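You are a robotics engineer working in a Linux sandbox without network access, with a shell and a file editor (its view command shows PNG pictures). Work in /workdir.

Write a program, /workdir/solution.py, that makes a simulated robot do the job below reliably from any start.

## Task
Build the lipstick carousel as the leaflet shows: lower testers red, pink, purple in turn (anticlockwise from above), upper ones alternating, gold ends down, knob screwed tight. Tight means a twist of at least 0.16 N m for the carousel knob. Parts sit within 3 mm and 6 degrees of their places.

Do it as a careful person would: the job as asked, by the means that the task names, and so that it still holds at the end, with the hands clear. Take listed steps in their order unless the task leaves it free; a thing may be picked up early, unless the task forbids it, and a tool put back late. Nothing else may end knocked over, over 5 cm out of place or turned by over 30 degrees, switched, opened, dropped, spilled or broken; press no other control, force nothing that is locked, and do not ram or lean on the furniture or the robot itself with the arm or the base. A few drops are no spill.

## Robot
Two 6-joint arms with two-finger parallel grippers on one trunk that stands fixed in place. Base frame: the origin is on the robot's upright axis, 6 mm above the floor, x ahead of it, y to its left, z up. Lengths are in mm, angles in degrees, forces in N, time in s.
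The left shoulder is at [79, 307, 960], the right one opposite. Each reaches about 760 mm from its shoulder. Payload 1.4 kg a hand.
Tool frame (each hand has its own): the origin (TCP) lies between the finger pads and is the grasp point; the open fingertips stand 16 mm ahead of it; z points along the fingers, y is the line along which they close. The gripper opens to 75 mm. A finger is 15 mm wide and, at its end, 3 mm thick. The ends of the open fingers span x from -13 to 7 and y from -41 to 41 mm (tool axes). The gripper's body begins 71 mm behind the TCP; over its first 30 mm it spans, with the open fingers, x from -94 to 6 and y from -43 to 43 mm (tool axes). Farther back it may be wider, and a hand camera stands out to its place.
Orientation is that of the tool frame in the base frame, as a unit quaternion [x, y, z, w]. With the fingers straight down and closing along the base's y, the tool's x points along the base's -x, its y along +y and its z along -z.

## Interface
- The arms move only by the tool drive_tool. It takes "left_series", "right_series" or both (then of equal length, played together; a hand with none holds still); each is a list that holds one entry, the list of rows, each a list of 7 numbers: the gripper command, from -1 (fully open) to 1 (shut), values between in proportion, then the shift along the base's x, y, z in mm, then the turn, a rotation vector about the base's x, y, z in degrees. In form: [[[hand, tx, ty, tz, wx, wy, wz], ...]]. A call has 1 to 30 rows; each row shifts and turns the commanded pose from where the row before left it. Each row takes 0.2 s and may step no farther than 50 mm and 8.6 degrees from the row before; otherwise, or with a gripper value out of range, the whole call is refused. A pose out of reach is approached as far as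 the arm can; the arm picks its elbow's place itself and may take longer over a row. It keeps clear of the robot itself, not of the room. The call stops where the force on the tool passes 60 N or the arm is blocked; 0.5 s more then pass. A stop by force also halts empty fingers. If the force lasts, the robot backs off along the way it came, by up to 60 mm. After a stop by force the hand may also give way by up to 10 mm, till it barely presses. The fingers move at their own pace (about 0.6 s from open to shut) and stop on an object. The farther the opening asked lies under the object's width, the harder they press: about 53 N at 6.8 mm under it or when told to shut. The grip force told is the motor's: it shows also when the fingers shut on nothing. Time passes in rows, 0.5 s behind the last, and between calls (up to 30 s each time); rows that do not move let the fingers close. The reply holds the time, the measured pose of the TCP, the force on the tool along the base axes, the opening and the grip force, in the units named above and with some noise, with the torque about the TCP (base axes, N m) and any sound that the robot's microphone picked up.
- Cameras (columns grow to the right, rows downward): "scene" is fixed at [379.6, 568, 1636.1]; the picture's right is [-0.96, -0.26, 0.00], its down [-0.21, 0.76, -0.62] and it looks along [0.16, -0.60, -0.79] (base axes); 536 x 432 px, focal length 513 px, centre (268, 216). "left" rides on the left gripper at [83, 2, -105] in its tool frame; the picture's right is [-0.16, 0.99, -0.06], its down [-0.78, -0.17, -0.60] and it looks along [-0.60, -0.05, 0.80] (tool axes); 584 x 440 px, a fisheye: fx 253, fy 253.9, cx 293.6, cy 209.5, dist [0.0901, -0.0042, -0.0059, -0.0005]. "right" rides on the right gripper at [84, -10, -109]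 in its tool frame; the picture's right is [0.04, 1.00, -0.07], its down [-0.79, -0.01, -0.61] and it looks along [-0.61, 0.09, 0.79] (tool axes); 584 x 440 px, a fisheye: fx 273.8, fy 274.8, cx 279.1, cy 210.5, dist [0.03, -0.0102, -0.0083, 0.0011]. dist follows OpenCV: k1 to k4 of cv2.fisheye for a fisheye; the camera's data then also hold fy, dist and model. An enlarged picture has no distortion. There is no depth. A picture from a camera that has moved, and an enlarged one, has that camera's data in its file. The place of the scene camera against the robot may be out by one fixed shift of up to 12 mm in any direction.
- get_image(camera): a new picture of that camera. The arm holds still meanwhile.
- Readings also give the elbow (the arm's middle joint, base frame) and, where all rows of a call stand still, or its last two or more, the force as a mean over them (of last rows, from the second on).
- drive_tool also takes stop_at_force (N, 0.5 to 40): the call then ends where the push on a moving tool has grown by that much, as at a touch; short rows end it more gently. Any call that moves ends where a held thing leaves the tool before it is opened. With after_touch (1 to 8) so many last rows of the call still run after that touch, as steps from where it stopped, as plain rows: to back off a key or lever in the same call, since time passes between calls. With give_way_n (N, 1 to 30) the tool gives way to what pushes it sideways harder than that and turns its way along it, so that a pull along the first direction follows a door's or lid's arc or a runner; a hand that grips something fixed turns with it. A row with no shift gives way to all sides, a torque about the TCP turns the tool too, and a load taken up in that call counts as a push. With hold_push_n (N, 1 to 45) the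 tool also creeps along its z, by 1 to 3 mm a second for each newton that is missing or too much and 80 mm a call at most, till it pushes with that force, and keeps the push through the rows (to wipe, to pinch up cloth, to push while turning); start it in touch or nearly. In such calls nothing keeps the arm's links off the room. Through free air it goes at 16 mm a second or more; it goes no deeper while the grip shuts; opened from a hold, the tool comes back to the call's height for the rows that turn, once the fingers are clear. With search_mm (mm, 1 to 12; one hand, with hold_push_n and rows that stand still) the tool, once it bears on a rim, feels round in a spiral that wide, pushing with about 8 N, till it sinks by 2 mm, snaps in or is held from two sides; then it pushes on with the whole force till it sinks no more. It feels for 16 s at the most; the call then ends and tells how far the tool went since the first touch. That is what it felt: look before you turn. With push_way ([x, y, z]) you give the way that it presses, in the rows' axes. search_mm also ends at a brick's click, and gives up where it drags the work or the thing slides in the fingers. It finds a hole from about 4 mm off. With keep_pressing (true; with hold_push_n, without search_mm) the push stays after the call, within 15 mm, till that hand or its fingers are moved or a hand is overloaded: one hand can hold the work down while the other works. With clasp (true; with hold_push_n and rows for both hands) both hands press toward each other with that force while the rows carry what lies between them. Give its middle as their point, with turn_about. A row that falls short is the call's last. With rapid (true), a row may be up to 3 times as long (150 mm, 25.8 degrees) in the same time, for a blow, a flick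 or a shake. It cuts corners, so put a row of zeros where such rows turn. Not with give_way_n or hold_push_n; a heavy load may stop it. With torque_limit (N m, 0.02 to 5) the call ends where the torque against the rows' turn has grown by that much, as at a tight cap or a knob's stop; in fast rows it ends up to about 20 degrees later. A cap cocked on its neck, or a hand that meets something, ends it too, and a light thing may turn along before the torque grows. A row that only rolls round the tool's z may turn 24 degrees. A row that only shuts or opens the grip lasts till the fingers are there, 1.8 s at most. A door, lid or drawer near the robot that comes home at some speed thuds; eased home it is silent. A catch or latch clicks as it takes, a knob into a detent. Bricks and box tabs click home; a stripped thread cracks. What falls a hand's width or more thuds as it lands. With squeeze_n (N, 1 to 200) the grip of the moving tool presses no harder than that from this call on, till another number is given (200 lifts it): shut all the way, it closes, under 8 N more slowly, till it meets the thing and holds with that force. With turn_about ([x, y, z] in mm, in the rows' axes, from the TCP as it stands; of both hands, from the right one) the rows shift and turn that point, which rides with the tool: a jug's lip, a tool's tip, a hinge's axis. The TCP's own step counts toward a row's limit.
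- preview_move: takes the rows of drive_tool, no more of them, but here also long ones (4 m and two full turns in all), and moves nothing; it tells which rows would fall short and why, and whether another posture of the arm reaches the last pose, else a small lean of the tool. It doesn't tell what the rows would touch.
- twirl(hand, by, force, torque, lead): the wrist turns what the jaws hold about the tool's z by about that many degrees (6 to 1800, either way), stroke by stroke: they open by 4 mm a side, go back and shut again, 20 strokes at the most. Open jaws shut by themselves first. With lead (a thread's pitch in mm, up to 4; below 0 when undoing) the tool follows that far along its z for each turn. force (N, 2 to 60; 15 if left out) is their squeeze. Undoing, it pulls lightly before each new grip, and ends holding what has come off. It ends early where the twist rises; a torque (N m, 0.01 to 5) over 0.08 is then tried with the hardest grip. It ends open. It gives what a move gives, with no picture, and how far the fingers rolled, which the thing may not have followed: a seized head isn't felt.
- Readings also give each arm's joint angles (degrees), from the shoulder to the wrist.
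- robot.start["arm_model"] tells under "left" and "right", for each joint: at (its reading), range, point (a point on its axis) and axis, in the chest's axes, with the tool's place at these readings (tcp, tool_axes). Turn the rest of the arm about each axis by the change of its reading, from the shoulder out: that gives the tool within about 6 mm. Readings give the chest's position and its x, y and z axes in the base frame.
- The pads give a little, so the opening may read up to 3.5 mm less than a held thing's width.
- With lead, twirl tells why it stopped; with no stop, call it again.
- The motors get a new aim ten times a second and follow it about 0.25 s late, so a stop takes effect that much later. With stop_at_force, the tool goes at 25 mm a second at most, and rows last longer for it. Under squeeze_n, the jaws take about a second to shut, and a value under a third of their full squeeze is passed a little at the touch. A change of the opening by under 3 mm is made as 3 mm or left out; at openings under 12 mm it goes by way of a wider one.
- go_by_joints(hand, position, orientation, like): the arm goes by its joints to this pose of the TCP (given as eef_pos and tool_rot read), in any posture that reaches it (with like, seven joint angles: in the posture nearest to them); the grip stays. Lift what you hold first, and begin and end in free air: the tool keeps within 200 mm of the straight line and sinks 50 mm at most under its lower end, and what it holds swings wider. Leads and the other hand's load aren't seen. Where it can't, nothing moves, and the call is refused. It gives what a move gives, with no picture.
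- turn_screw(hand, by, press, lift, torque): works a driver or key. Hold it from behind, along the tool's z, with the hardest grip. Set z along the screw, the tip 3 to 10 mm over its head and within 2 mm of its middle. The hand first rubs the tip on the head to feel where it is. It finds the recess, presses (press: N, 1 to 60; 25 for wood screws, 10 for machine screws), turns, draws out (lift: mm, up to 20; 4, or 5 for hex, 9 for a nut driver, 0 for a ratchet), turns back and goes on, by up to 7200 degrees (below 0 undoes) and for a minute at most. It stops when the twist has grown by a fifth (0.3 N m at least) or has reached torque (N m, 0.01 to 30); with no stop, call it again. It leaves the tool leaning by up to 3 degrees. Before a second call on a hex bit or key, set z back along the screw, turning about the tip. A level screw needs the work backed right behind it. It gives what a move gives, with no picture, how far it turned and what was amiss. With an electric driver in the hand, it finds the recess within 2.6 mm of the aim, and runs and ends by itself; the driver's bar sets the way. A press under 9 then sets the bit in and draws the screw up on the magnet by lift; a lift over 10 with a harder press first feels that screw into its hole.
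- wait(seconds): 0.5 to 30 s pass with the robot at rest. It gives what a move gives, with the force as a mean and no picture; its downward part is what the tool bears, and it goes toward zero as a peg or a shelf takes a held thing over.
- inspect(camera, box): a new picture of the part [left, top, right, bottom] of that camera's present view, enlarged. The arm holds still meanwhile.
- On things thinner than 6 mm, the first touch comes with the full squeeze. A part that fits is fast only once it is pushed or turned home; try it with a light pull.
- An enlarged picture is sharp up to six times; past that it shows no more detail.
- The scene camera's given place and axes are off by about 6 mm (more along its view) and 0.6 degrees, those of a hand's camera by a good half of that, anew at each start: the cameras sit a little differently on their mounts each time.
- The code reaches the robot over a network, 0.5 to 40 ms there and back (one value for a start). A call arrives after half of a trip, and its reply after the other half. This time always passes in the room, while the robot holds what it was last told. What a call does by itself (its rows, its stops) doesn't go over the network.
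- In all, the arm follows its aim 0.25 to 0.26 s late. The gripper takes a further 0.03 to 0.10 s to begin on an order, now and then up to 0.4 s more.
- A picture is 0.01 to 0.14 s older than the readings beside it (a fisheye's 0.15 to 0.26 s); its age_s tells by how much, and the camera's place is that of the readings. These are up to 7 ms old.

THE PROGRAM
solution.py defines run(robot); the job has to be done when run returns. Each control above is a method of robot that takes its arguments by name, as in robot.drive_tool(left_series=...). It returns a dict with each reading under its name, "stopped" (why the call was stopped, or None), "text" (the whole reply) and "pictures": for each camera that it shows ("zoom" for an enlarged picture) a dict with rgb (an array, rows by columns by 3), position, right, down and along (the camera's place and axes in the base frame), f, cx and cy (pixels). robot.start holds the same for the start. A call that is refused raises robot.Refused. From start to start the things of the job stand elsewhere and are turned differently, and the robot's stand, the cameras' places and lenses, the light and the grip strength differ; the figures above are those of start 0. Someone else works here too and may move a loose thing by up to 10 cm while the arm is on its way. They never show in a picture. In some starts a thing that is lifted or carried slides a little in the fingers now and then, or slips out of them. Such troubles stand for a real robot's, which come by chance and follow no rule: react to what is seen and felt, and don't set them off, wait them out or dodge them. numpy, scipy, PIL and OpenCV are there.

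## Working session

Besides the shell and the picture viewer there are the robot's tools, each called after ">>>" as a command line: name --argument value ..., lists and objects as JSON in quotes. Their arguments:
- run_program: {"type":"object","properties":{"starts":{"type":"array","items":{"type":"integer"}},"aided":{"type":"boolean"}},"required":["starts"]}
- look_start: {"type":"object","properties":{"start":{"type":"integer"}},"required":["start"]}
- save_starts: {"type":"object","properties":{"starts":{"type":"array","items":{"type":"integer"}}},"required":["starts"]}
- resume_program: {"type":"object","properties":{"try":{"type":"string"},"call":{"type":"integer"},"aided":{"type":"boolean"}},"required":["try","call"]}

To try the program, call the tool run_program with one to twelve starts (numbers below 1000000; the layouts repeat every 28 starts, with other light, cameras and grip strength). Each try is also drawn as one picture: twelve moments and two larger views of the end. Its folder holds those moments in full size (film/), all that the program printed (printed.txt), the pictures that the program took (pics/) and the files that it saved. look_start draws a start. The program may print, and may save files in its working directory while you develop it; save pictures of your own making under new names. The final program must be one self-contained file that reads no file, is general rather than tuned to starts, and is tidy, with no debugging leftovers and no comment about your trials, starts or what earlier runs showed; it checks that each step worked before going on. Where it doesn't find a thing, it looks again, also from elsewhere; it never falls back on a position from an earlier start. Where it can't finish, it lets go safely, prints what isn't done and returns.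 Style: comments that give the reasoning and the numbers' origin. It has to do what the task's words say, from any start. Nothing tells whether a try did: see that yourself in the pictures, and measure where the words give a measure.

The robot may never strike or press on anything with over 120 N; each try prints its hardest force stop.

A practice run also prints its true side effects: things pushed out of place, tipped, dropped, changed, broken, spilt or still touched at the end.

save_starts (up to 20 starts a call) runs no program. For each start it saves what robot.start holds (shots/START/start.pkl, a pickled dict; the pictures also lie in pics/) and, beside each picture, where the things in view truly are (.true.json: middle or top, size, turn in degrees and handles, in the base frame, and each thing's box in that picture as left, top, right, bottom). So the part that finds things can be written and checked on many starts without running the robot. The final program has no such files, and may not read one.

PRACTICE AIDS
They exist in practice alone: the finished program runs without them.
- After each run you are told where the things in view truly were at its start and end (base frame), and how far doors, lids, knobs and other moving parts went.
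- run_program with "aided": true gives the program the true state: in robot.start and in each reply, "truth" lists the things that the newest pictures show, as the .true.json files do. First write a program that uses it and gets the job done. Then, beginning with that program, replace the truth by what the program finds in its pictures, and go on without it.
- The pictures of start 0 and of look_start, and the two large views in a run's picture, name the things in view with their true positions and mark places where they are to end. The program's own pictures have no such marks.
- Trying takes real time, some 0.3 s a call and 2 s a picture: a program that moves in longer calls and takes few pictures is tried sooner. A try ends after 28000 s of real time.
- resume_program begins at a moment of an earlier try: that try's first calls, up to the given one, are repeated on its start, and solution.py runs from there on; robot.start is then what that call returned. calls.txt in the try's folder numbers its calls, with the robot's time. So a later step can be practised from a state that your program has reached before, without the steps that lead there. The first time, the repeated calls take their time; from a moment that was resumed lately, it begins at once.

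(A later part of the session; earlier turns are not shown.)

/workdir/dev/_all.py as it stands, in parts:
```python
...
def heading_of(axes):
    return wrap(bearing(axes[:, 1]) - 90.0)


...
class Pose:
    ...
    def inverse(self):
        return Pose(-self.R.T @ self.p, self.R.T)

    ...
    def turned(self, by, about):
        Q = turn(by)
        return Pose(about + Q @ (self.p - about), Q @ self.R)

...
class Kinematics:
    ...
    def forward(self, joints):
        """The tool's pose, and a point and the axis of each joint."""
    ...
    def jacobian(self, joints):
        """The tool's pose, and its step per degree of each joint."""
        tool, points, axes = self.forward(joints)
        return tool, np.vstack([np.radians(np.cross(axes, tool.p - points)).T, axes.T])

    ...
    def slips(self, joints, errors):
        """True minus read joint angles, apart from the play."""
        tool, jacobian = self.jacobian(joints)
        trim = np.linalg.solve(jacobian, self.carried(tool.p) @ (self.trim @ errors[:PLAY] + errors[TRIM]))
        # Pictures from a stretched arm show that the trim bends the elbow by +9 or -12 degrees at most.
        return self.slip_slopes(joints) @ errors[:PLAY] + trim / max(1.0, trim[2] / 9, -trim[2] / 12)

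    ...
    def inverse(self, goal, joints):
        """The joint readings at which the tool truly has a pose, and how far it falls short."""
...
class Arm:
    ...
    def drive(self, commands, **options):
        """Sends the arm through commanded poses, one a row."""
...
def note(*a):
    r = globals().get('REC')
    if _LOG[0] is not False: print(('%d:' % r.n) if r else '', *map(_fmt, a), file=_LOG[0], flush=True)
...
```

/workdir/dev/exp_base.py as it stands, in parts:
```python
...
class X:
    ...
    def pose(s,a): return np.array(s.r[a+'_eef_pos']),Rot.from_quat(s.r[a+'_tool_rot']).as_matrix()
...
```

```bash
cd /workdir && cat src/80_build*; for f in dev/build.sh dev/resume.sh dev/hooks.py dev/rec.py dev/lg.sh dev/ed.py; do echo "=== $f"; cat $f; done
```

```text
# --------------------------------------------------------------------------
# Handling: taking a part, and putting it on the post or into a cup
# --------------------------------------------------------------------------

FINGERTIP = np.array([6.3, 0.0, 16.0])      # the corner that is lowest when the hand is tilted
# For each kind, the radius that is gripped, and how far below the top the fingertips reach.
GRIPS = {"ring": (16.9, 7.3), "large plate": (14, 12), "small plate": (14, 13), "spacer": (10.9, 14),
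         "drum": (22, 13), "knob": (15, 17), "tester": (9.4, 18)}
TILTS = (45, 48, 42, 50, 38, 52, 34, 55, 57, 59, 62, 65, 68)
SWINGS = range(-72, 73, 8)      # the hand's heading against the line from the shoulder
STANDOFF = 45.0                 # back along the fingers by this much, they are clear above the part
SQUEEZE = 15.0


def gripping(part, heading, tilt):
    """The tool's pose for a grip on an upright part; its axis runs just behind the fingertips' corner."""
    axes = attitude(heading, tilt)
    return Pose(part.top - GRIPS[part.kind][1] * part.scale * UP + 1.5 * level(heading) - axes @ FINGERTIP, axes)


def carrying(hold, base, heading, lean=0.0):
    """The tool's pose at which a held part stands upright on base, or leans back by some degrees."""
    axes = turn(turn_onto(hold.R[:, 2], UP))
    axes = turn([0, 0, heading - heading_of(axes)]) @ axes @ turn([0, -lean, 0])
    return Pose(base - axes @ hold.p, axes)


def backed(pose, by=STANDOFF):
    return pose.shifted(-by * pose.R[:, 2])


def width_of(part):
    return 2 * GRIPS[part.kind][0] * part.scale


def ball(middle, radius):
    return middle + radius * np.vstack([circle(8), UP, -UP])


class Builder:
    def __init__(self, bench):
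        self.bench, self.foot = bench, bench.foot
        self.stack = [bench.foot]       # the foot and all that is mounted on it

    def headings(self, arm, place):
        """Headings for the hand at a place, each with its cost."""
        return [(0.03 * abs(swing), bearing(place - arm.kin.shoulder) + swing) for swing in SWINGS]

    def seat(self):
        """Where the next part on the post comes to rest."""
        heights = [part.height for part in self.stack[1:] if not part.colour]
        return self.foot.pose.p + (18 * self.bench.scale + sum(heights)) * UP

    def shift_stack(self, shift):
        for part in self.stack:
            part.pose = part.pose.shifted(shift * [1, 1, 0])

    def spin_plate(self, plate, angle):
        for part in [plate, *plate.riders.values()]:
            part.pose = part.pose.turned([0, 0, angle], self.foot.pose.p)

    def watch_post(self, arm):
        """Where an arm's camera sees the post about square to the other hand's heading."""
        heading = -65 * arm.sign
        return Pose(self.foot.pose.p - 200 * level(heading) + 235 * UP, attitude(heading, 42))

    def watch(self, arm):
        pose = self.watch_post(arm)
        if norm(pose.p - arm.pose.p) > 15:
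            Room(self.bench, arm).travel(pose)
        if arm.grip > -1:
            arm.set_fingers(FULL_OPENING)

    def best_place(self, arm, part, seats, hold):
        """The best way to set a held part on one of some seats, as (worth, poses, (seat, heading, lean))."""
        options = []
        for number, seat in seats.items():
            twin = part.at(Pose(seat))
            # The post has to pass the gripper's body, and the camera has to stay off the counter: the lowest
            # ring can only be brought within some mm of its seat, leaning as far as its short bore lets it.
            for lean, drop in ((0, 0), (4, 0), (7, 0), (9, 2), (9, 5)) if part.kind == "ring" else ((0, 0),):
                for cost, heading in self.headings(arm, seat):
                    end = carrying(hold, seat + drop * UP, heading, lean)
                    entry = 30 if part.colour else self.foot.top[2] + 15 - seat[2]
                    options.append((cost + 0.1 * (lean + drop) + self.seat_cost(arm, seat),
                                    [end, backed(end), end.shifted(entry * UP)], (number, heading, lean, drop)))
        return Room(self.bench, arm, [part], self.watch_post(arm.other)).choose(options, width_of(part) + 14)

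    def seat_cost(self, arm, seat):
        """Cups on the hand's side of the post are best seen and reached."""
        return 0.03 * (seat - self.foot.pose.p)[:2] @ unit((seat - arm.kin.shoulder)[:2])

    def plan(self, part, seats):
        """The arm and the grip by which a part is best brought to one of some seats."""
        best = (-20.0, None, None)
        for rank, arm in enumerate(sorted(self.bench.arms, key=lambda arm: norm(part.pose.p - arm.kin.shoulder))):
            room = Room(self.bench, arm, rival=self.watch_post(arm.other))
            for tilt in TILTS:
                extra = rank + 0.04 * abs(tilt - 45)
                options = [(cost + extra, [gripping(part, heading, tilt), backed(gripping(part, heading, tilt))], None)
                           for cost, heading in self.headings(arm, part.pose.p)]
                worth, poses, _ = room.choose(options, width_of(part) + 14, best[0] + 0.2)
                if poses:
                    worth = min(worth, self.best_place(arm, part, seats, poses[0].inverse() @ part.pose)[0] - extra)
                    if worth > best[0]:
                        best = (worth, arm, poses[0])
        note('plan', part, part.pose.p, best[0], best[1] and best[1].side, best[2])  #D
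        if not best[1]:
            raise Trouble(f"the {part} cannot be gripped where it is")
        return best[1:]

    def sight_loose(self, arm, part, belief):
        view = arm.look(ball(part.middle, part.reach + 5))
        twin = measure([view], {part: belief}, self.bench.parts).get(part)
        if not twin:
            raise Trouble(f"the {part} is not where it was")
        part.pose = twin.pose
        check(part)  #D

    def pick(self, part, seats):
        arm, grip = self.plan(part, seats)
        heading, tilt = heading_of(grip.R), tilt_of(grip.R)
        self.watch(arm.other)
        arm.set_fingers(width_of(part) + 14)
        Room(self.bench, arm).travel(backed(grip))
        belief = Belief(part.pose, 2, 0.7, 1.5 if part.colour else 0.2, spin_of(part, 2))
        self.sight_loose(arm, part, belief)
        arm.follow([gripping(part, heading, tilt)])
        for _ in range(3):
            self.sight_loose(arm, part, belief)
            miss = gripping(part, heading, tilt).out(FINGERTIP) - arm.pose.out(FINGERTIP)
            note(' grip miss', miss @ turn([0, 0, heading]))  #D
            if np.all(np.abs(miss @ turn([0, 0, heading])) < (1.5, 1.0, 1.0)):
                break
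            arm.nudge(arm.pose.p, miss)
        arm.set_fingers(0, squeeze_n=SQUEEZE)
        note(' gripped', arm.opening, width_of(part))  #D
        if not -4.5 < arm.opening - width_of(part) < 2:
            raise Trouble(f"the fingers did not close on the {part}")
        arm.take(part)
        arm.hold.p[1] -= arm.hold.out(part.height * UP)[1]
        arm.follow([arm.pose.shifted(30 * UP)], 6)
        return arm

    def sight_fit(self, arm, target, mouth, doubt):
        """Measures the held part and the thing that takes it, with both cameras; gives that thing's twin."""
        part = arm.held
        points = np.vstack([ball(part.middle, part.reach), ball(mouth, 30 if part.colour else 15)])
        views = [arm.look(points), arm.other.look(points)]
        views[1].spread = 3 * VIEW_SPREAD
        beliefs = {part: Belief(part.pose, doubt, doubt, 1.5 * doubt, spin_of(part, 2), arm.pose.p),
                   target: Belief(target.pose, 2 * doubt, 0.8, 0.4 if part.colour else 0.1, spin_of(target, 3 * doubt))}
        twins = measure(views, beliefs, self.bench.parts)
        for thing in beliefs:
            if thing not in twins:
                raise Trouble(f"the {thing} is not seen where it should be")
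        part.pose = twins[part].pose
        arm.take(part)
        check(part, twins[target])  #D
        self.shift_stack(twins[target].pose.p - target.pose.p)
        if part.colour:
            self.spin_plate(target, twins[target].pose.minus(target.pose)[5])
        return twins[target]

    def line_up(self, arm, target, mouth, height, heading):
        """Brings the held part upright to that height over a point (in the target's own frame)."""
        part = arm.held
        Room(self.bench, arm).travel(carrying(arm.hold, target.pose.out(mouth) + 15 * UP, heading))
        for attempt in range(12):
            goal = self.sight_fit(arm, target, target.pose.out(mouth), 0.5 if attempt else 1.2).pose.out(mouth)
            miss = goal + height * UP - part.pose.p
            note(' line-up miss', miss @ turn([0, 0, heading]), 'lean', part.lean)  #D
            if norm(miss[:2]) < 1.3 + 0.1 * attempt and abs(miss[2]) < 2.5 and part.lean < 1.5:
                return goal
            if norm(miss) > 3 or part.lean > 1.2:
                arm.follow([carrying(arm.hold, goal + height * UP, heading)], 5)
            else:
                arm.nudge(part.pose.p, miss)
        raise Trouble(f"the {part} could not be lined up")

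    def let_go(self, arm):
        part, arm.held = arm.held, None
        arm.set_fingers(width_of(part) + 14)
        arm.follow([backed(arm.pose)])

    def put_on_post(self, arm):
        part = arm.held
        _, poses, way = self.best_place(arm, part, {0: self.seat()}, arm.hold)
        if not poses:
            raise Trouble(f"the {part} cannot be set down as it is held")
        _, heading, lean, drop = way
        note('put', part, way)  #D
        tip = self.line_up(arm, self.foot, self.foot.height * UP, 4, heading)
        arm.nudge(part.pose.p, tip - 6 * UP - part.pose.p, free=False)
        seat = np.r_[tip[:2], self.seat()[2] + drop]
        arm.follow([carrying(arm.hold, tip - 25 * UP, heading), carrying(arm.hold, (tip + seat) / 2, heading, lean),
                    carrying(arm.hold, seat, heading, lean)][0 if seat[2] < tip[2] - 60 else 2:], 6, free=False)
        self.let_go(arm)
        part.pose = Pose(self.seat(), turn(turn_onto(part.axis, UP)) @ part.pose.R)
        part.riders = {}
        self.verify(arm, part)

    def verify(self, arm, part):
        points = ball(part.middle, part.reach + 10)
        views = [arm.look(points), arm.other.look(points)]
        views[1].spread = 3 * VIEW_SPREAD
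        twin = measure(views, {part: Belief(part.pose, 2, 1, 0.5, spin_of(part, 5))}, self.bench.parts).get(part)
        if not twin:
            raise Trouble(f"the {part} is not in its place")
        check(twin)  #D
        self.stack.append(part)

    def empty_cups(self, plate, colour, order):
        """The cups that a tester of this colour may take, given those that are filled."""
        cups = plate.pose.out(plate.scale * plate.shape.cups)
        return {i: cup for i, cup in enumerate(cups) if i not in plate.riders
                and all(order[(order.index(rider.colour) + i - j) % len(order)] == colour
                        for j, rider in plate.riders.items())}

    def put_in_cup(self, arm, plate, number):
        part, cup = arm.held, plate.scale * plate.shape.cups[number]
        part.sunk = -1.0
        _, poses, way = self.best_place(arm, part, {number: plate.pose.out(cup)}, arm.hold)
        if not poses:
            raise Trouble(f"the {part} cannot be set down as it is held")
        note('put', part, way)  #D
        heading, depth = way[1], 16 * plate.scale
        rim = self.line_up(arm, plate, cup + depth * UP, 3.5, heading)
        arm.nudge(part.pose.p, rim - 5 * UP - part.pose.p, free=False)
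        arm.follow([carrying(arm.hold, rim - (depth - 0.5) * UP, heading)], 4, free=False)
        self.let_go(arm)
        part.pose = Pose(plate.pose.out(cup))
        self.verify(arm, part)
        plate.riders[number] = part

    def swing(self, arm, plate, angle):
        """Turns a plate by up to 70 degrees: the fingers stand loosely round a tester and lead it along."""
        post, options = self.foot.pose.p, []
        self.watch(arm.other)
        for share in (1.0, 0.7, 0.4):
            for tester in plate.riders.values():
                for tilt, follow in itertools.product((45, 52), (0.5, 0.8)):
                    poses = []
                    for step in np.linspace(0, share * angle, 5):
                        there = tester.at(tester.pose.turned([0, 0, step], post))
                        ahead = bearing(post - arm.kin.shoulder)
                        poses.append(gripping(there, ahead + follow * wrap(bearing(post - there.pose.p) - ahead), tilt))
                    cost = 10 * (1 - share) + self.seat_cost(arm, poses[2].p) + 0.04 * tilt + follow
                    options.append((cost, [backed(poses[0]), *poses, backed(poses[-1])], (tester, share * angle)))
        opening = width_of(tester) + 8
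        _, poses, way = Room(self.bench, arm, without=plate.riders.values()).choose(options, opening)
        if not poses:
            raise Trouble(f"the {plate} cannot be turned")
        note('swing', angle, way[0], way[1])  #D
        arm.set_fingers(width_of(tester) + 14)
        Room(self.bench, arm).travel(poses[0])
        arm.follow(poses[1:2])
        arm.set_fingers(width_of(tester) + 4)
        arm.follow(poses[2:-1], 5, free=False)
        arm.set_fingers(width_of(tester) + 14)
        arm.follow(poses[-1:])
        self.spin_plate(plate, way[1])
        points = ball(plate.middle, plate.reach)
        views = [arm.look(points), arm.other.look(points)]
        twin = measure(views, {plate: Belief(plate.pose, 2, 0.8, 0.4, 5)}, self.bench.parts).get(plate)
        if not twin:
            raise Trouble(f"the {plate} is not seen where it should be")
        self.shift_stack(twin.pose.p - plate.pose.p)
        self.spin_plate(plate, twin.pose.minus(plate.pose)[5])

    def loose(self, kind, colour=None):
        return [part for part in self.bench.parts if (part.kind, part.colour) == (kind, colour) and part not in self.stack]

    def mount(self, kind):
        part = min(self.loose(kind), key=lambda part: min(norm(part.pose.p - arm.kin.shoulder) for arm in self.bench.arms))
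        self.put_on_post(self.pick(part, {0: self.seat()}))
        return part

    def next_tester(self, plate, order):
        count, arm = len(plate.shape.cups), self.bench.right
        near = bearing(arm.kin.shoulder - self.foot.pose.p)
        offset = lambda i: wrap(bearing(plate.pose.R @ plate.shape.cups[i]) - near)
        number = (list(plate.riders)[-1] - 1) % count if plate.riders else min(range(count), key=lambda i: abs(offset(i) - 57 + 180 / count))
        while abs(offset(number)) > 58:
            self.swing(arm, plate, np.clip(25 - offset(number), -90, 90))
        seats = {number: plate.pose.out(plate.scale * plate.shape.cups[number])}
        part = min(self.loose("tester", order[number % len(order)]), key=lambda part: norm(part.pose.p - arm.kin.shoulder))
        self.put_in_cup(self.pick(part, seats), plate, number)

    def build(self):
        while True:
            checkpoint(self)  #D
            column = [part for part in self.stack if not part.colour]
            top = column[-1]
            if len(top.shape.cups) > len(getattr(top, 'riders', ())):
                self.next_tester(top, COLOURS[top.kind])
            elif len(column) < len(COLUMN):
                self.mount(COLUMN[len(column)])
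            else:
                return


COLUMN = ("foot", "ring", "large plate", "spacer", "ring", "small plate", "drum")
COLOURS = {"large plate": ("red", "pink", "purple"), "small plate": ("brown", "orange")}


def run(robot):
    bench = Bench(robot)
    bench.survey(bench.tour())
    Builder(bench).build()
=== dev/build.sh
#!/bin/bash
# usage: build.sh [extra files...]  -> dev solution with recorder ; build.sh final
cd /workdir
if [ "$1" = final ]; then cat src/[0-9]*.py | grep -v '#D$' > solution.py; else cat src/[0-9]*.py dev/hooks.py "$@" dev/rec.py > solution.py; fi
python -c "import ast;ast.parse(open('solution.py').read())" && wc -l solution.py
=== dev/resume.sh
#!/bin/bash
# resume.sh RUNDIR CALL [extra]: embeds that checkpoint
cd /workdir
python - "$@" <<'P'
import sys,base64,zlib
b=base64.b64encode(zlib.compress(open(f'runs/{sys.argv[1]}/ck_{sys.argv[2]}.pkl','rb').read())).decode()
open('/tmp/res.py','w').write(f'''
def run(robot):
    import base64,zlib,io
    robot.n={sys.argv[2]}
    b=_U(io.BytesIO(zlib.decompress(base64.b64decode("{b}")))).load()
    globals().get('experiment',Builder.build)(b)
''')
P
shift; shift; dev/build.sh /tmp/res.py "$@"
=== dev/hooks.py


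# ---------------- development hooks (not in the final program) ----------------
_LOG = [None]
def _fmt(a):
    if isinstance(a, (float, np.floating)): return '%.2f' % a
    if isinstance(a, Pose): return '<%s h%.1f t%.1f>' % (np.round(a.p, 1), heading_of(a.R), tilt_of(a.R))
    if isinstance(a, (tuple, list)): return '(' + ' '.join(map(_fmt, a)) + ')'
    if isinstance(a, np.ndarray): return '[' + ' '.join('%.2f' % v for v in a.ravel()) + ']'
    return str(a)
def note(*a):
    r = globals().get('REC')
    if _LOG[0] is not False: print(('%d:' % r.n) if r else '', *map(_fmt, a), file=_LOG[0], flush=True)
def draw(view,sightings,text='',k=1,gamma=0.75):
    im=cv2.resize((255*(view.rgb[:,:,::-1]/255)**gamma).astype(np.uint8),None,fx=k,fy=k,interpolation=cv2.INTER_CUBIC)
    for s in sightings:
        if not len(s.points) or s.view is not view: continue
        px=view.project(s.places());ok=(s.strength>0)&(np.abs(s.misses())<1.8*s.tolerance)
        for p,o in zip(px,ok): cv2.circle(im,tuple(int(v) for v in np.clip(((p+.5)*k-.5)*16,-1e6,1e6)),18,(0,255,0) if o else (255,80,0),-1,cv2.LINE_AA,4)
    im=np.ascontiguousarray(im[::-1,::-1])
    cv2.putText(im,text,(3,20),0,0.7,(0,0,0),4);cv2.putText(im,text,(3,20),0,0.7,(0,255,255),2)
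    return im
def show(tag, views, sightings):
    r = globals().get('REC')
    if r:
        for i, v in enumerate(views):
            cv2.imwrite('d_%04d_%d_%s.jpg' % (r.n, i, tag.replace(' ', '_')), draw(v, sightings, '%d %s' % (r.n, tag)))
_KN={'carousel foot':'foot','thrust ring':'ring','large carousel plate':'large plate','small carousel plate':'small plate','spacer tube':'spacer','sign drum':'drum','carousel knob':'knob'}
def check(*parts):
    r = globals().get('REC')
    for p in parts:
        c = [t for t in (getattr(r, 'truth', None) or []) if _KN.get(t['name'], t['name'].replace('lipstick ', '')) == str(p)]
        if c:
            t = min(c, key=lambda t: norm(p.middle - t['centre']))
            note('     TRUTH', p, t['centre'], 'tilt', t['tilt'], 'yaw', t['yaw'], 'est-true', p.middle - t['centre'], 'lean', p.lean)
import pickle as _pkl
class _P(_pkl.Pickler):
    def persistent_id(s, o):
        if isinstance(o, type) and globals().get(o.__name__) is o and o.__module__ == __name__: return 'c:' + o.__name__
        if o is globals().get('REC', 0.5): return 'robot'
        if isinstance(o, Shape): return 's:' + [k for k, v in SHAPES.items() if v is o][0]
class _U(_pkl.Unpickler):
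    def persistent_load(s, k): return globals().get('REC') if k == 'robot' else SHAPES[k[2:]] if k[0] == 's' else globals()[k[2:]]
def checkpoint(b):
    r = globals().get('REC')
    if r:
        with open('ck_%d.pkl' % r.n, 'wb') as f: _P(f).dump(b)
        note('CHECKPOINT', r.last['clock'])
def restore(path): return _U(open(path, 'rb')).load()
=== dev/rec.py


# ---------------- development recorder (not in the final program) ----------------
import pickle as _pk, time as _tm, traceback as _tb
np.set_printoptions(precision=2, suppress=True, linewidth=170)
class _Rec:
    def __init__(s, robot):
        s._r = robot; s.start = robot.start; s.Refused = robot.Refused; s.n = 0
        s.f = open('rec.pkl', 'wb'); _pk.dump(dict(robot.start), s.f); s.last = robot.start
    def __getattr__(s, name):
        fn = getattr(s._r, name)
        def call(**k):
            r = fn(**k); s.n += 1
            if name != 'inspect': s.last = r
            else: s.truth = r.get('truth')
            _pk.dump((name, k, dict(r)), s.f); s.f.flush()
            return r
        return call
_run = run
def run(robot):
    global REC
    _LOG[0] = open('log.txt', 'w'); REC = _Rec(robot); t = _tm.time(); c = _tm.process_time()
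    try: _run(REC)
    except Exception: print(_tb.format_exc())
    print('calls', REC.n, 'real %.0f cpu %.0f clock %s' % (_tm.time() - t, _tm.process_time() - c, REC.last['clock']))
=== dev/lg.sh
#!/bin/bash
# lg.sh RUN from to [exclude-regex]
awk -F: -v a=$2 -v b=$3 '$1+0>=a && $1+0<=b' /workdir/runs/$1/log.txt | grep -Ev "${4:-search|calib}" | sed -E 's/\.00([] )])/\1/g; s/([ [(-])0\./\1./g; s/  +/ /g; s/large plate/LP/g; s/small plate/SP/g; s/ tester/T/g' | cut -c1-${W:-200}
=== dev/ed.py
import glob
def sub(name,*pairs):
    p=glob.glob('/workdir/src/%s*.py'%name)[0] if not name.startswith('/') else name
    s=open(p).read()
    for a,b in zip(pairs[::2],pairs[1::2]):
        assert s.count(a)>=1,('missing',a)
        s=s.replace(a,b)
    open(p,'w').write(s)
def cut(name,a,b,new):
    p=glob.glob('/workdir/src/%s*.py'%name)[0];s=open(p).read();i=s.index(a);j=s.index(b,i+1) if b else len(s)
    open(p,'w').write(s[:i]+new+s[j:])
```

```bash
cd /workdir && for f in dev/e5.py dev/e6.py dev/e7.py dev/lib.py dev/rr.py dev/t9.py dev/t25.py; do echo "=== $f"; cat $f; done; ls runs; df -h . | tail -1
```

```text
=== dev/e5.py

def experiment(b):
    B=b.bench;k=[p for p in B.parts if p.kind=='knob'][0];k.pose=Pose([736,-178,B.table]);foot=b.foot;drum=b.stack[-1]
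    arm=b.pick(k,{0:foot.top});h0=bearing(foot.pose.p-arm.kin.shoulder);h1=h0+25
    mouth=drum.pose.into(foot.top)
    tip=b.line_up(arm,drum,mouth,3,h1)
    def look(tag):
        t=b.sight_fit(arm,drum,foot.top-25*UP,.8).pose.out(mouth);note('KNOB-TIP',tag,(k.pose.p-t)@turn([0,0,heading_of(arm.pose.R)]),k.lean,arm.force,arm.torque);return t
    for i in range(6):
        arm.nudge(k.pose.p,tip-2.5*UP-k.pose.p-.7*level(h1),free=False);tip=look('down')
        if norm((tip-k.pose.p)[:2])<.9 and k.pose.p[2]<tip[2]+.3:break
    checkpoint(b)
    arm.nudge(k.pose.p,-4*UP-2*level(h1),free=False);tip=look('press')
    for a,c in((h1,h0),(h0,h0-25),(h0-25,h0-50)):
        arm.follow([carrying(arm.hold,np.r_[tip[:2],k.pose.p[2]-4]-1.5*level(h),h) for h in np.linspace(a,c,6)[1:]],14,free=False);tip=look('turn')
    checkpoint(b)
    arm.nudge(k.pose.p,8*UP+4*level(h0-50),free=False);tip=look('pull')
=== dev/e6.py

def experiment(b):
    B=b.bench;foot=b.foot;drum=b.stack[-1];arm=B.right;k=arm.held;h0=bearing(foot.pose.p-arm.kin.shoulder);tilt=50
    Room(B,arm.other).travel(backed(arm.other.pose,80))
    hs=np.linspace(h0+52,h0-52,16);end=k.pose.p
    for stroke in range(40):
        arm.held=None;arm.set_fingers(width_of(k)+14);k.pose=Pose(k.pose.p)
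        arm.follow([gripping(k,h,tilt) for h in hs[-2::-1]],14)
        for _ in range(3):
            view=arm.look(ball(drum.top,40))
            t=measure([view],{k:Belief(k.pose,2,1,.3),drum:Belief(drum.pose,2,1,.3)},B.parts);k.pose=Pose(t[k].pose.p);b.shift_stack(t[drum].pose.p-drum.pose.p)
            miss=gripping(k,hs[0],tilt).out(FINGERTIP)-arm.pose.out(FINGERTIP);note('GAP',stroke,k.pose.p-t[drum].top,'miss',miss@turn([0,0,hs[0]]))
            if norm(miss)<2.2:break
            arm.nudge(arm.pose.p,miss)
        if k.pose.p[2]-t[drum].top[2]<1.5:checkpoint(b)
        arm.set_fingers(0,squeeze_n=25);arm.take(k);start=k.pose.p
        try: arm.follow([carrying(arm.hold,start+s*(end-start)*[1,1,0],h) for s,h in zip(np.linspace(0,1,16)[1:],hs[1:])],14,free=False,torque_limit=.25)
        except Stopped: break
        finally: note('END',stroke,arm.pose,arm.force,100*arm.torque,[(t['centre'],t['yaw']) for t in REC.last['truth'] if t['name'] in('carousel knob','carousel foot')])
        end=k.pose.p
    note(REC.last['text'])
    checkpoint(b);b.let_go(arm)
=== dev/e7.py

def experiment(b):
    B=b.bench;foot=b.foot;drum=b.stack[-1];arm=B.right;k=arm.held
    tr=lambda:[(t['centre'],t['yaw'],t['tilt']) for t in REC.last['truth'] if t['name'] in('carousel knob','carousel foot')]
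    K=np.radians([80,80,75,9,10,10]);base=k.pose.p;h=heading_of(arm.pose.R);P=arm.pose
    def cmd(a,f):
        q=arm.kin.inverse(P.turned([0,0,-a],base),arm.posture)[0];J=arm.kin.jacobian(q+arm.kin.slips(q,arm.kin.errors))[1]
        return q-f*np.degrees(J[2])/1000/K
    last=(0,0)
    for now in[(0,6),(0,12)]+[(a,12) for a in(2,4,6,8,10,13,16,20,25,30,35,40,50)]+[(50,18),(55,18),(60,18),(70,18),(68,8),(66,0)]:
        qs=[cmd(*x) for x in[*np.linspace(last,now,5)[1:],now,now]];last=now
        arm.drive([arm.kin.forward(q)[0] for q in qs])
        Jr=arm.kin.jacobian(arm.reading.joints)[1];lag=qs[-1]-arm.reading.joints;w=np.linalg.solve(np.vstack([np.degrees(Jr[:3])/1000,Jr[3:]]).T,-K*lag)
        note(now,arm.pose,'F',arm.force,'T',arm.torque,'w',w,tr(),[l for l in REC.last['text'].split('\n') if 'sound' in l or 'heard' in l])
=== dev/lib.py
import os
os.environ['OPENBLAS_NUM_THREADS']='1'
import glob,os,sys
_src=''.join(open(f).read() for f in sorted(glob.glob('/workdir/src/[0-9]*.py'))+['/workdir/dev/hooks.py'])
if open('/workdir/dev/_all.py').read()!=_src:
    _t='/workdir/dev/_all%d'%os.getpid();open(_t,'w').write(_src);os.replace(_t,'/workdir/dev/_all.py')
from _all import *
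import _all as S
import pickle,json,time
np.set_printoptions(precision=2,suppress=True,linewidth=160)
def truth(s):
    T={}
    for c in('scene','left','right'):
        for t in json.load(open(f'/workdir/shots/{s}/pics/000_{c}.true.json'))['things']:
            T[(t['name'],tuple(t['centre']))]=t
    return list(T.values())
def mont(ims,n,path='/workdir/dev/a.png',sz=None):
    H=max(i.shape[0] for i in ims);W=max(i.shape[1] for i in ims);o=[]
    for i in ims:
        c=np.zeros((H,W,3),np.uint8);c[:i.shape[0],:i.shape[1]]=i
        if sz: c=cv2.resize(c,(sz,sz*H//W),interpolation=cv2.INTER_AREA)
        o.append(c)
    while len(o)%n:o.append(np.zeros_like(o[0]))
    cv2.imwrite(path,np.vstack([np.hstack(o[i:i+n]) for i in range(0,len(o),n)]))
def rd_of(l,play=0):
    a=l['cam'];r=l['r'];return Reading(Pose(r[a+'_eef_pos'],Rotation.from_quat(r[a+'_tool_rot']).as_matrix()),np.array(r[a+'_joint angles'])[JOINTS],play,r[a+'_opening'])
def cam_of(p): return Pose(p['position'],turn(turn_of(np.c_[p['right'],p['down'],p['along']])))
def load(run):
    f=open(glob.glob(f'/workdir/runs/{run}')[0]+'/rec.pkl','rb');st=pickle.load(f);L=[]
    while True:
        try:L.append(pickle.load(f))
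        except Exception:break
    return st,L
def survey_views(run,n=None):
    "rebuild the views of a recorded run"
    st,L=load(run)
    class R: start=st
    rb=R();B=Bench(rb);V=[]
    for name,k,r in L:
        if name=='inspect':
            if k['camera']=='scene': continue
            rb.inspect=lambda **k:r;a=getattr(B,k['camera']);V.append(a.look(a.camera.out([[0,0,1]])))
            if len(V)==n:break
        else:
            for a in B.arms:a.read(r)
    return st,B,V
KN={'carousel foot':'foot','thrust ring':'ring','large carousel plate':'large plate','small carousel plate':'small plate','spacer tube':'spacer','sign drum':'drum','carousel knob':'knob'}
def tname(t): return KN.get(t['name'],t['name'].replace('lipstick ',''))
def compare(B,T,quiet=False):
    P=[];Q=[];miss=[]
    for t in T:
        c=[p for p in B.parts if str(p)==tname(t) and norm(p.middle-t['centre'])<32]
        if c:P.append(c[0].middle);Q.append(t['centre'])
        else: miss.append((tname(t),t['centre']))
    P=np.array(P);Q=np.array(Q);p=P-P.mean(0);q=Q-Q.mean(0);R=Rotation.align_vectors(p,q)[0];q=R.apply(q);k=(p*q).sum()/(q*q).sum()
    return f"shift {P.mean(0)-Q.mean(0)} turn {R.as_rotvec(degrees=True)} stretch {k:.4f} res {(p-k*q).std(0)} MISS {miss}"
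def measures(run):
    "recorded measure() calls, rebuilt with the present classes"
    T,out=pickle.load(open('/tmp/m_%s.pkl'%run,'rb'))
    for e in out:
        parts=[]
        for d in e['parts']:
            p=Part(d['kind'],Pose(*d['pose']),d['scale'],d['colour']);p.sunk=d['sunk'];parts.append(p)
        views=[]
        for d in e['views']:
            v=View(d['pic'],Pose(*d['pose']),d['gains'],[HandAt(HandShape(Pose(*m)),Pose(*p),o) for m,p,o in d['hands']]);v.spread=d['spread'];views.append(v)
        B={}
        for i,(p,steps) in e['beliefs'].items():
            b=Belief(Pose(*p),1,1);b.steps=steps;b.inverse=np.linalg.inv(steps);B[parts[i]]=b
        yield e,views,B,parts
=== dev/rr.py
from lib import *
st,L=load(sys.argv[1]);a,b=int(sys.argv[2]),int(sys.argv[3]);names=sys.argv[4:]
for n in range(a,b+1):
    name,k,r=L[n-1];side=k.get('camera') or k.get('hand') or ('left' if 'left_series' in k else 'right')
    if name=='inspect': print(n,'look',side,end=' ')
    else: print(n,name[:5],side,len(k.get(side+'_series',[[]])[0]),r['clock'],r[side+'_eef_pos'],'F',r[side+'_ft_force'],'T',r[side+'_torque'],'op',r[side+'_opening'],r[side+'_grasp_force'],r['stopped'] or '',{q:r[q] for q in r if 'sound' in q or 'hear' in q} or '',end=' ')
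    print([(tname(t),t['centre'],t['tilt'],t['yaw']) for t in r.get('truth',[]) if any(x in t['name'] for x in names)])
=== dev/t9.py
from lib import *
for s in map(int,sys.argv[1:]):
    S._LOG[0]=open(f'/tmp/s{s}.txt','w')
    t0=time.time();st,B,V=survey_views(f'008_start{s}');B.survey(V)
    k=[p for p in B.parts if p.kind=='knob'][0]
    print(s,compare(B,st['truth']),'t',round(time.time()-t0),'scale ratio %.4f'%(B.scale*217.6/st['truth'][0]['size'][2]),len(B.parts),len(B.clutter),'knob',k.pose.p,norm(k.pose.p[:2]-[60,-300]).round())
    print('   outl',[(i,n) for i,n in enumerate(B.nu) if norm(n/VIEW_SPREAD)>3.5])
=== dev/t25.py
from lib import *
for run in sys.argv[1:]:
    S._LOG[0]=False
    st,B,V=survey_views(run,18);B.survey(V)
    out=[]
    for t in st['truth']:
        if 'tester' not in t['name']: continue
        p=Part('tester',Pose(np.array(t['centre'])-35*B.scale*UP),B.scale,tname(t).split()[0]);oth=[q for q in B.parts if norm(q.middle-p.middle)>10]
        c=[]
        for v in B.best_views(p,V,oth,6):
            g=Sighting(v,p,oth).painted().get(p.colour)
            if g is not None: c.append(v.pick(v.hsv(),v.project(g)))
        c=np.vstack(c);c[:,0]=wrap(c[:,0]);out.append((p.colour,np.median(c,0)))
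    print(run,' '.join('%s %d %.2f %.2f|'%(c[:2],*h) for c,h in sorted(out,key=lambda x:x[0])))
    k=Part('knob',Pose([0,0,B.table]),B.scale);oth=[q for q in B.parts if q.kind!='knob'];o=[]
    for place in B.likely_places(k,V,oth,5):
        tr=k.at(k.pose.shifted(place-k.badge));o.append((place[:2].astype(int).tolist(),*[round(float(Find(B.best_views(tr,V,oth,n),k,Belief(tr.pose,4,.8),oth).score),2) for n in(3,6)]))
    print('    ',o)
002_start1
004_start4
005_start4
006_start4
006_start9
007_start4
008_start28
008_start29
008_start30
008_start33
008_start37
008_start44
008_start52
008_start54
009_start28
009_start29
010_start28
010_start37
011_start28
012_start28
012_start30
012_start32
013_start28
013_start30
014_start28
014_start30
014_start31
014_start34
015_start30
016_start30
017_start30
018_start30
019_start30
/dev/vda        252G   35G   47G  43% /
```

View /workdir/start0/pics/000_scene.png

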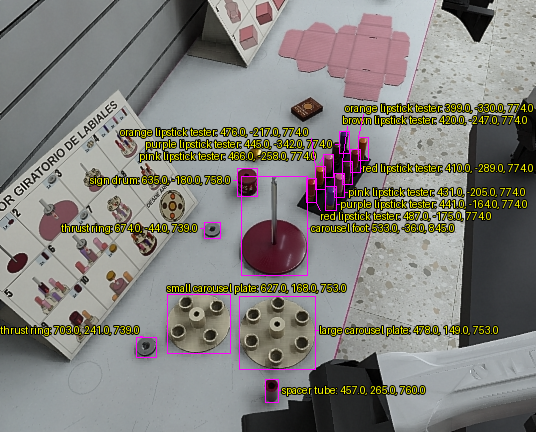

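```bash
cd /workdir && W=260 dev/lg.sh 019_start30 780 900 | sed -E 's/<[^>]*>//' | head -30
```

```text
782: (0 6)  F [-.10 .10 6.10] T [.01 .08 -.05] w [-.49 -.56 5.40 .10 -.09 -.01] (((484 73 848) 38 0) ((484 73 948) 167 0)) ()
783: (0 12)  F [.10 .50 10.70] T [.06 -.07 -.10] w [3.20 2.31 12.95 -.81 .87 .21] (((484 73 848) 38 0) ((484 73 948) 167 0)) ()
784: (2 12)  F [.60 .20 12.10] T [.06 .06 .16] w [1.66 -.21 11.79 -.19 .41 .43] (((484 73 848) 38 0) ((484 73 948) 166 0)) ()
785: (4 12)  F [2 .90 10.90] T [-.04 .05 .10] w [-.11 -1.78 10.81 .28 -.03 .41] (((484 73 848) 38 0) ((484 73 948) 165 0)) ()
786: (6 12)  F [-.30 -.50 11.90] T [.07 -.02 .08] w [3.90 1.33 12.89 -.65 .97 .62] (((484 73 848) 38 0) ((484 73 948) 163 0)) ()
787: (8 12)  F [.20 -.20 12] T [.08 .09 .21] w [1.10 -.20 11.63 -.13 .31 .36] (((484 73 848) 38 0) ((484 73 948) 160 0)) ()
788: (10 12)  F [.10 -.70 12.20] T [.09 -.07 .09] w [3.31 1.21 12.68 -.56 .85 .49] (((484 73 848) 38 0) ((484 73 948) 159 0)) ()
789: (13 12)  F [-.10 -.30 12.40] T [.10 .01 .22] w [-.51 -2.24 10.72 .37 -.12 .45] (((484 72 848) 36 0) ((484 72 948) 156 0)) ()
790: (16 12)  F [-.90 -.60 10.40] T [.06 -.09 .14] w [.97 -.92 11.64 -.01 .30 .50] (((483 73 848) 34 0) ((483 73 948) 153 0)) ()
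791: (20 12)  F [.10 .10 12] T [.03 -.07 .21] w [-1.23 -3.08 10.54 .55 -.27 .51] (((482 73 848) 30 0) ((482 73 948) 149 0)) ()
792: (25 12)  F [-.10 .20 11.20] T [.04 -.09 .14] w [-5.03 -6.88 8.46 1.50 -1.31 .61] (((482 73 848) 25 0) ((482 73 948) 145 0)) ()
793: (30 12)  F [-.50 -1.30 10.80] T [.08 -.02 .18] w [-5.49 -6.78 8.38 1.49 -1.43 .61] (((481 73 848) 20 0) ((481 73 948) 140 0)) ()
794: (35 12)  F [-.30 -1.30 11.70] T [.06 -.07 .18] w [-1.88 -3.27 10.26 .62 -.44 .50] (((481 74 848) 15 0) ((481 74 948) 135 0)) ()
795: (40 12)  F [.30 -.30 9.80] T [-.04 .01 .14] w [-7.63 -9.83 6.70 2.17 -2.19 .97] (((481 74 848) 10 0) ((481 74 948) 130 0)) ()
796: (50 12)  F [-.70 -.60 11.10] T [.03 -.11 .20] w [-7.35 -9.96 6.55 2.15 -2.22 1.18] (((481 74 848) 0 0) ((481 74 948) 119 0)) ()
797: (50 18)  F [1.30 1.40 16.80] T [-.05 .01 .10] w [-5.21 -6.92 13.69 1.46 -1.48 .82] (((481 74 848) -1 0) ((481 74 948) 119 0)) ()
798: (55 18)  F [-1 -2.10 15.90] T [.06 -.16 .24] w [-10.78 -14.53 9.78 3.11 -3.35 1.76] (((481 74 848) -5 0) ((481 74 948) 115 0)) ()
799: (60 18)  F [-1.50 -1.20 15.40] T [.02 -.09 .20] w [-4.40 -6.72 13.73 1.36 -1.37 1.03] (((481 75 848) -10 0) ((481 75 948) 110 0)) ()
800: (70 18)  F [-.30 -.90 14.70] T [-.20 0 .20] w [-27.91 -39.52 -4.24 8.19 -9.37 5.65] (((481 71 848) -19 0) ((481 71 948) 101 0)) ()
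801: (68 8)  F [-3 -1.40 6.90] T [.14 -.11 -.02] w [-7.68 -9.32 2.19 1.92 -2.42 1.27] (((481 71 848) -19 0) ((481 71 948) 101 0)) ()
802: (66 0)  F [-.60 0 1.50] T [.11 -.02 -.05] w [-42.89 -57.60 -32.17 12.06 -14.29 7.68] (((482 71 848) -19 0) ((482 71 948) 101 0)) ()
```

```bash
cd /workdir && W=220 dev/lg.sh 018_start30 500 900 | grep -E "END|GAP" | tail -32 | sed -E 's/<[^>]*>//'; ls runs/018_start30/*.pkl; tail -5 runs/019_start30/calls.txt; cat runs/019_start30/printed.txt | tail
```

```text
runs/018_start30/ck_781.pkl
runs/018_start30/rec.pkl
798 1127.8 s drive_tool
799 1129.5 s drive_tool
800 1131.2 s drive_tool
801 1133.0 s drive_tool
802 1134.7 s drive_tool
calls 802 real 224 cpu 4 clock 1134.7
```

```bash
cd /workdir && cat > dev/e8.py <<'E'

def experiment(b):
    B=b.bench;foot=b.foot;drum=b.stack[-1];arm=B.right;k=arm.held
    def tr():
        d={t['name']:t for t in REC.last['truth']};f,n=d['carousel foot'],d['carousel knob']
        return f['centre'],f['yaw'],f['tilt'],'rel',(n['yaw']-f['yaw'])%360
    K=np.radians([80,80,75,9,10,10]);base=k.pose.p;h=heading_of(arm.pose.R);P=arm.pose
    def cmd(a,f):
        q=arm.kin.inverse(P.turned([0,0,-a],base),arm.posture)[0];J=arm.kin.jacobian(q+arm.kin.slips(q,arm.kin.errors))[1]
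        return q-f*np.degrees(J[2])/1000/K
    last=(0,0)
    seq=[(15,0),(30,0),(40,0),(45,0),(45,12)]+[(a,12) for a in(42,39,36,33,30,27,24,21,18,15,12,9,6,3,0)]+[(0,0)]+[(a,0) for a in range(3,52,3)]+[(51,6),(55,6),(59,6),(59,12),(63,12),(67,12),(67,20),(71,20),(75,20),(79,20),(79,8),(77,0)]
    for now in seq:
        qs=[cmd(*x) for x in[*np.linspace(last,now,5)[1:]]];qs+=qs[-1:]*8;last=now
        arm.drive([arm.kin.forward(q)[0] for q in qs])
        note(now,'h %.1f'%(heading_of(arm.pose.R)-h),'F',arm.force,'T',arm.torque,*tr())
    note(REC.last['text'])
E
dev/resume.sh 018_start30 781 dev/e8.py
```

```text
1852 solution.py
```

>>> resume_program --try "018_start30" --call 781 --aided true

```text
start 30: the program ran to its end; ended at 1244 s after 50 calls; force stops 0; side effects: lc knob is still touched; picture: runs/020_start30/film.png
truly, at the start (base frame, mm): carousel foot middle [503.0, 19.0, 848.0], turned -93.0 degrees; thrust ring middle [667.0, 116.0, 751.0], turned -97.0 degrees; thrust ring middle [613.0, 353.0, 751.0], turned -111.0 degrees; large carousel plate middle [468.0, 250.0, 764.0], turned -94.0 degrees; spacer tube middle [528.0, 338.0, 770.0], turned -60.0 degrees; small carousel plate middle [620.0, 257.0, 764.0], turned -70.0 degrees; sign drum middle [636.0, -178.0, 768.0], turned -78.0 degrees; red lipstick tester middle [446.0, -219.0, 783.0], turned -154.0 degrees; pink lipstick tester middle [493.0, -186.0, 783.0], turned 86.0 degrees; purple lipstick tester middle [461.0, -103.0, 783.0], turned 140.0 degrees; red lipstick tester middle [504.0, -108.0, 783.0], turned -50.0 degrees; pink lipstick tester middle [456.0, -141.0, 783.0], turned -81.0 degrees; purple lipstick tester middle [483.0, -263.0, 783.0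], turned 169.0 degrees; orange lipstick tester middle [499.0, -147.0, 783.0], turned 123.0 degrees; brown lipstick tester middle [451.0, -180.0, 783.0], turned 27.0 degrees; orange lipstick tester middle [440.0, -257.0, 783.0], turned 31.0 degrees
truly, at the end (base frame, mm): carousel foot middle [482.0, 64.0, 848.0], turned -26.0 degrees; large carousel plate middle [482.0, 65.0, 789.0], turned -179.0 degrees; spacer tube middle [482.0, 65.0, 828.0], turned -2.0 degrees; small carousel plate middle [482.0, 65.0, 877.0], turned -167.0 degrees; sign drum middle [482.0, 65.0, 915.0], turned -81.0 degrees; red lipstick tester middle [458.0, 107.0, 808.0], turned 169.0 degrees; pink lipstick tester middle [531.0, 65.0, 808.0], turned -99.0 degrees; purple lipstick tester middle [458.0, 22.0, 808.0], turned -146.0 degrees; red lipstick tester middle [507.0, 23.0, 808.0], turned 36.0 degrees; pink lipstick tester middle [434.0, 65.0, 808.0], turned -116.0 degrees; purple lipstick tester middle [506.0, 107.0, 808.0], turned 57.0 degrees; orange lipstick tester middle [462.0, 32.0, 896.0], turned -142.0 degrees; brown lipstick tester middle [449.0, 86.0, 896.0], turned -20.0 degrees; orange lipstick tester middle [504.0, 98.0, 896.0], turned -88.0 degrees; brown lipstick tester middle [516.0, 44.0, 896.0], turned 164.0 degrees; carousel knob middle [482.0, 64.0, 948.0], turned 93.0 degrees
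calls 831 real 812 cpu 4 clock 1243.8
```

```bash
cd /workdir && W=110 dev/lg.sh 020_start30 780 900 | head -52
```

```text
782: (15 0) h -13.9 F [.40 .20 .60] T [-.02 .07 .05] (485 74 848) 24 0 rel 129.00
783: (30 0) h -29.1 F [-.90 -.20 -1.10] T [0 -.01 .09] (484 73 848) 11 0 rel 127.00
784: (40 0) h -38.7 F [-.50 -.70 -1] T [.04 -.01 .11] (484 74 848) 1 0 rel 127.00
785: (45 0) h -43.9 F [-1.90 -1.50 -1] T [0 .01 .09] (484 73 848) -4 0 rel 127.00
786: (45 12) h -43.9 F [.40 1.80 11.50] T [0 -.02 .03] (484 73 848) -4 0 rel 127.00
787: (42 12) h -42.9 F [.40 1.80 12.30] T [-.01 -.01 -.12] (484 73 848) -4 0 rel 128.00
788: (39 12) h -39.7 F [-1.50 1 10.50] T [.09 -.07 -.08] (484 73 848) -4 0 rel 131.00
789: (36 12) h -36.9 F [-.50 -.30 12] T [.09 -.05 -.14] (484 73 848) -4 0 rel 134.00
790: (33 12) h -33.9 F [.50 .30 10.10] T [.02 -.03 -.11] (484 73 848) -4 0 rel 137.00
791: (30 12) h -30.8 F [-.50 -.20 11.70] T [.12 -.03 -.10] (484 73 848) -4 0 rel 140.00
792: (27 12) h -27.8 F [.10 -.30 10.30] T [.08 -.04 -.03] (484 73 848) -4 0 rel 143.00
793: (24 12) h -24.3 F [-.60 .40 12.10] T [.11 -.01 -.04] (484 73 848) -4 0 rel 146.00
794: (21 12) h -21.4 F [1 .10 10.10] T [.06 -.03 -.09] (484 73 848) -4 0 rel 149.00
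795: (18 12) h -18.2 F [.40 .20 10.80] T [.13 .03 -.08] (484 73 848) -4 0 rel 153.00
796: (15 12) h -15.2 F [-.50 -.60 11.90] T [.11 -.02 -.01] (484 73 848) -4 0 rel 156.00
797: (12 12) h -12.6 F [.30 .30 10.10] T [.08 -.02 -.08] (484 73 848) -4 0 rel 158.00
798: (9 12) h -9.8 F [.20 .10 10.60] T [.09 -.04 -.05] (484 73 848) -4 0 rel 161.00
799: (6 12) h -6.4 F [.30 1 10.10] T [.07 .01 -.08] (484 73 848) -4 0 rel 165.00
800: (3 12) h -3.3 F [-1.10 -.10 10.60] T [.13 .05 -.02] (484 73 848) -4 0 rel 168.00
801: (0 12) h -.6 F [.60 .50 9.80] T [.11 .05 -.03] (484 73 848) -4 0 rel 170.00
802: (0 0) h -.0 F [-.30 -.80 -1] T [.03 .06 -.05] (484 73 848) -4 0 rel 171.00
803: (3 0) h -2.4 F [1.20 2.20 .50] T [-.02 0 .05] (484 73 848) -4 0 rel 169.00
804: (6 0) h -5.5 F [-.90 -.60 -.50] T [.03 -.03 .06] (484 73 848) -4 0 rel 166.00
805: (9 0) h -8.3 F [-.50 1 1.80] T [-.01 -.01 .03] (484 73 848) -4 0 rel 163.00
806: (12 0) h -11.4 F [-1.50 -.30 2.10] T [-.01 -.02 -.03] (484 73 848) -4 0 rel 160.00
807: (15 0) h -14.4 F [-.10 -1.10 1.80] T [-.04 .03 .04] (484 73 848) -4 0 rel 157.00
808: (18 0) h -17.6 F [1.50 0 .20] T [.01 -.01 .05] (484 73 848) -4 0 rel 154.00
809: (21 0) h -20.4 F [.30 .60 .60] T [-.01 .04 0] (484 73 848) -4 0 rel 151.00
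810: (24 0) h -23.8 F [-.70 -.10 -1.60] T [.03 -.03 0] (484 73 848) -4 0 rel 148.00
811: (27 0) h -26.7 F [-.30 -.40 -.50] T [.02 -.06 0] (484 73 848) -4 0 rel 145.00
812: (30 0) h -29.6 F [-.60 -.90 -1] T [.02 -.01 .05] (484 72 848) -4 0 rel 142.00
813: (33 0) h -32.2 F [-.60 -.50 -1.20] T [-.03 -.04 .06] (484 72 848) -4 0 rel 139.00
814: (36 0) h -35.3 F [-.20 -.50 .60] T [0 .01 .01] (484 72 848) -4 0 rel 136.00
815: (39 0) h -38.2 F [.10 -.30 0] T [.06 .04 .04] (484 73 848) -4 0 rel 134.00
816: (42 0) h -41.1 F [-.30 -.60 -.60] T [.02 0 .06] (483 73 848) -5 0 rel 132.00
817: (45 0) h -44.2 F [-.60 -1.20 .60] T [0 -.04 .05] (483 73 848) -7 0 rel 131.00
818: (48 0) h -47.2 F [-1.20 -1.20 .10] T [-.01 0 .07] (483 74 848) -10 0 rel 131.00
819: (51 0) h -50.1 F [-.80 -.90 -.40] T [-.01 .02 .07] (483 74 848) -12 0 rel 130.00
820: (51 6) h -50.2 F [.50 .50 4.70] T [.01 0 .03] (483 74 848) -12 0 rel 130.00
821: (55 6) h -53.8 F [-.60 .40 4.50] T [-.02 -.04 .04] (483 74 848) -12 0 rel 126.00
822: (59 6) h -57.7 F [0 -.90 3.80] T [.02 -.03 .14] (483 74 848) -12 0 rel 123.00
823: (59 12) h -57.9 F [-.60 .60 11.30] T [-.05 -.07 .07] (483 74 848) -13 0 rel 123.00
824: (63 12) h -61.6 F [-.20 -.10 9.60] T [-.10 -.12 .15] (483 74 848) -13 0 rel 120.00
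825: (67 12) h -65.2 F [-.40 .20 10.70] T [-.16 -.07 .18] (483 74 848) -17 0 rel 120.00
826: (67 20) h -65.2 F [.40 .80 18.60] T [-.13 -.04 .11] (483 74 848) -17 0 rel 120.00
827: (71 20) h -68.4 F [.80 -.10 17.80] T [-.17 -.01 .26] (483 71 848) -19 0 rel 119.00
828: (75 20) h -71.9 F [1.20 .60 18.30] T [-.39 -.01 .15] (482 69 848) -22 0 rel 119.00
829: (79 20) h -75.6 F [1.40 -2 17.70] T [-.44 0 .31] (482 65 848) -26 0 rel 120.00
830: (79 8) h -76.5 F [.70 .70 7.70] T [-.29 .06 .10] (482 65 848) -26 0 rel 119.00
831: (77 0) h -76.4 F [.10 -1 .30] T [0 -.17 .09] (482 64 848) -26 0 rel 119.00
831: clock: 1243.8
```

```bash
cd /workdir && cat > dev/e9.py <<'E'

def experiment(b):
    B=b.bench;foot=b.foot;drum=b.stack[-1];arm=B.right;k=arm.held
    def tr():
        d={t['name']:t for t in REC.last['truth']};f,n=d['carousel foot'],d['carousel knob']
        return f['centre'],f['yaw'],f['tilt'],'rel',(n['yaw']-f['yaw'])%360
    K=np.radians([80,80,75,9,10,10]);base=k.pose.p;h=heading_of(arm.pose.R);P=arm.pose
    def cmd(a,f):
        q=arm.kin.inverse(P.turned([0,0,-a],base),arm.posture)[0];J=arm.kin.jacobian(q+arm.kin.slips(q,arm.kin.errors))[1]
        return q-f*np.degrees(J[2])/1000/K
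    last=(0,0)
    seq=[(60,0,0),(60,12,0),(0,12,0),(0,15,0),(85,15,.12),(85,15,.12),(20,15,0),(90,15,.17),(20,15,0),(90,15,.22),(20,15,0),(90,15,.27)]
    for a,f,lim in seq:
        now=(a,f)
        qs=[cmd(*x) for x in[*np.linspace(last,now,max(5,int(abs(a-last[0])/(3.5 if lim else 6))))[1:]]];qs+=qs[-1:]*2;last=now
        try: arm.drive([arm.kin.forward(q)[0] for q in qs],**({'torque_limit':lim} if lim else {}))
        except Stopped: last=(h-heading_of(arm.pose.R),0)
        note(now,lim,'h %.1f'%(heading_of(arm.pose.R)-h),'F',arm.force,'T',arm.torque,*tr())
E
dev/resume.sh 018_start30 781 dev/e9.py
```

```text
1853 solution.py
```

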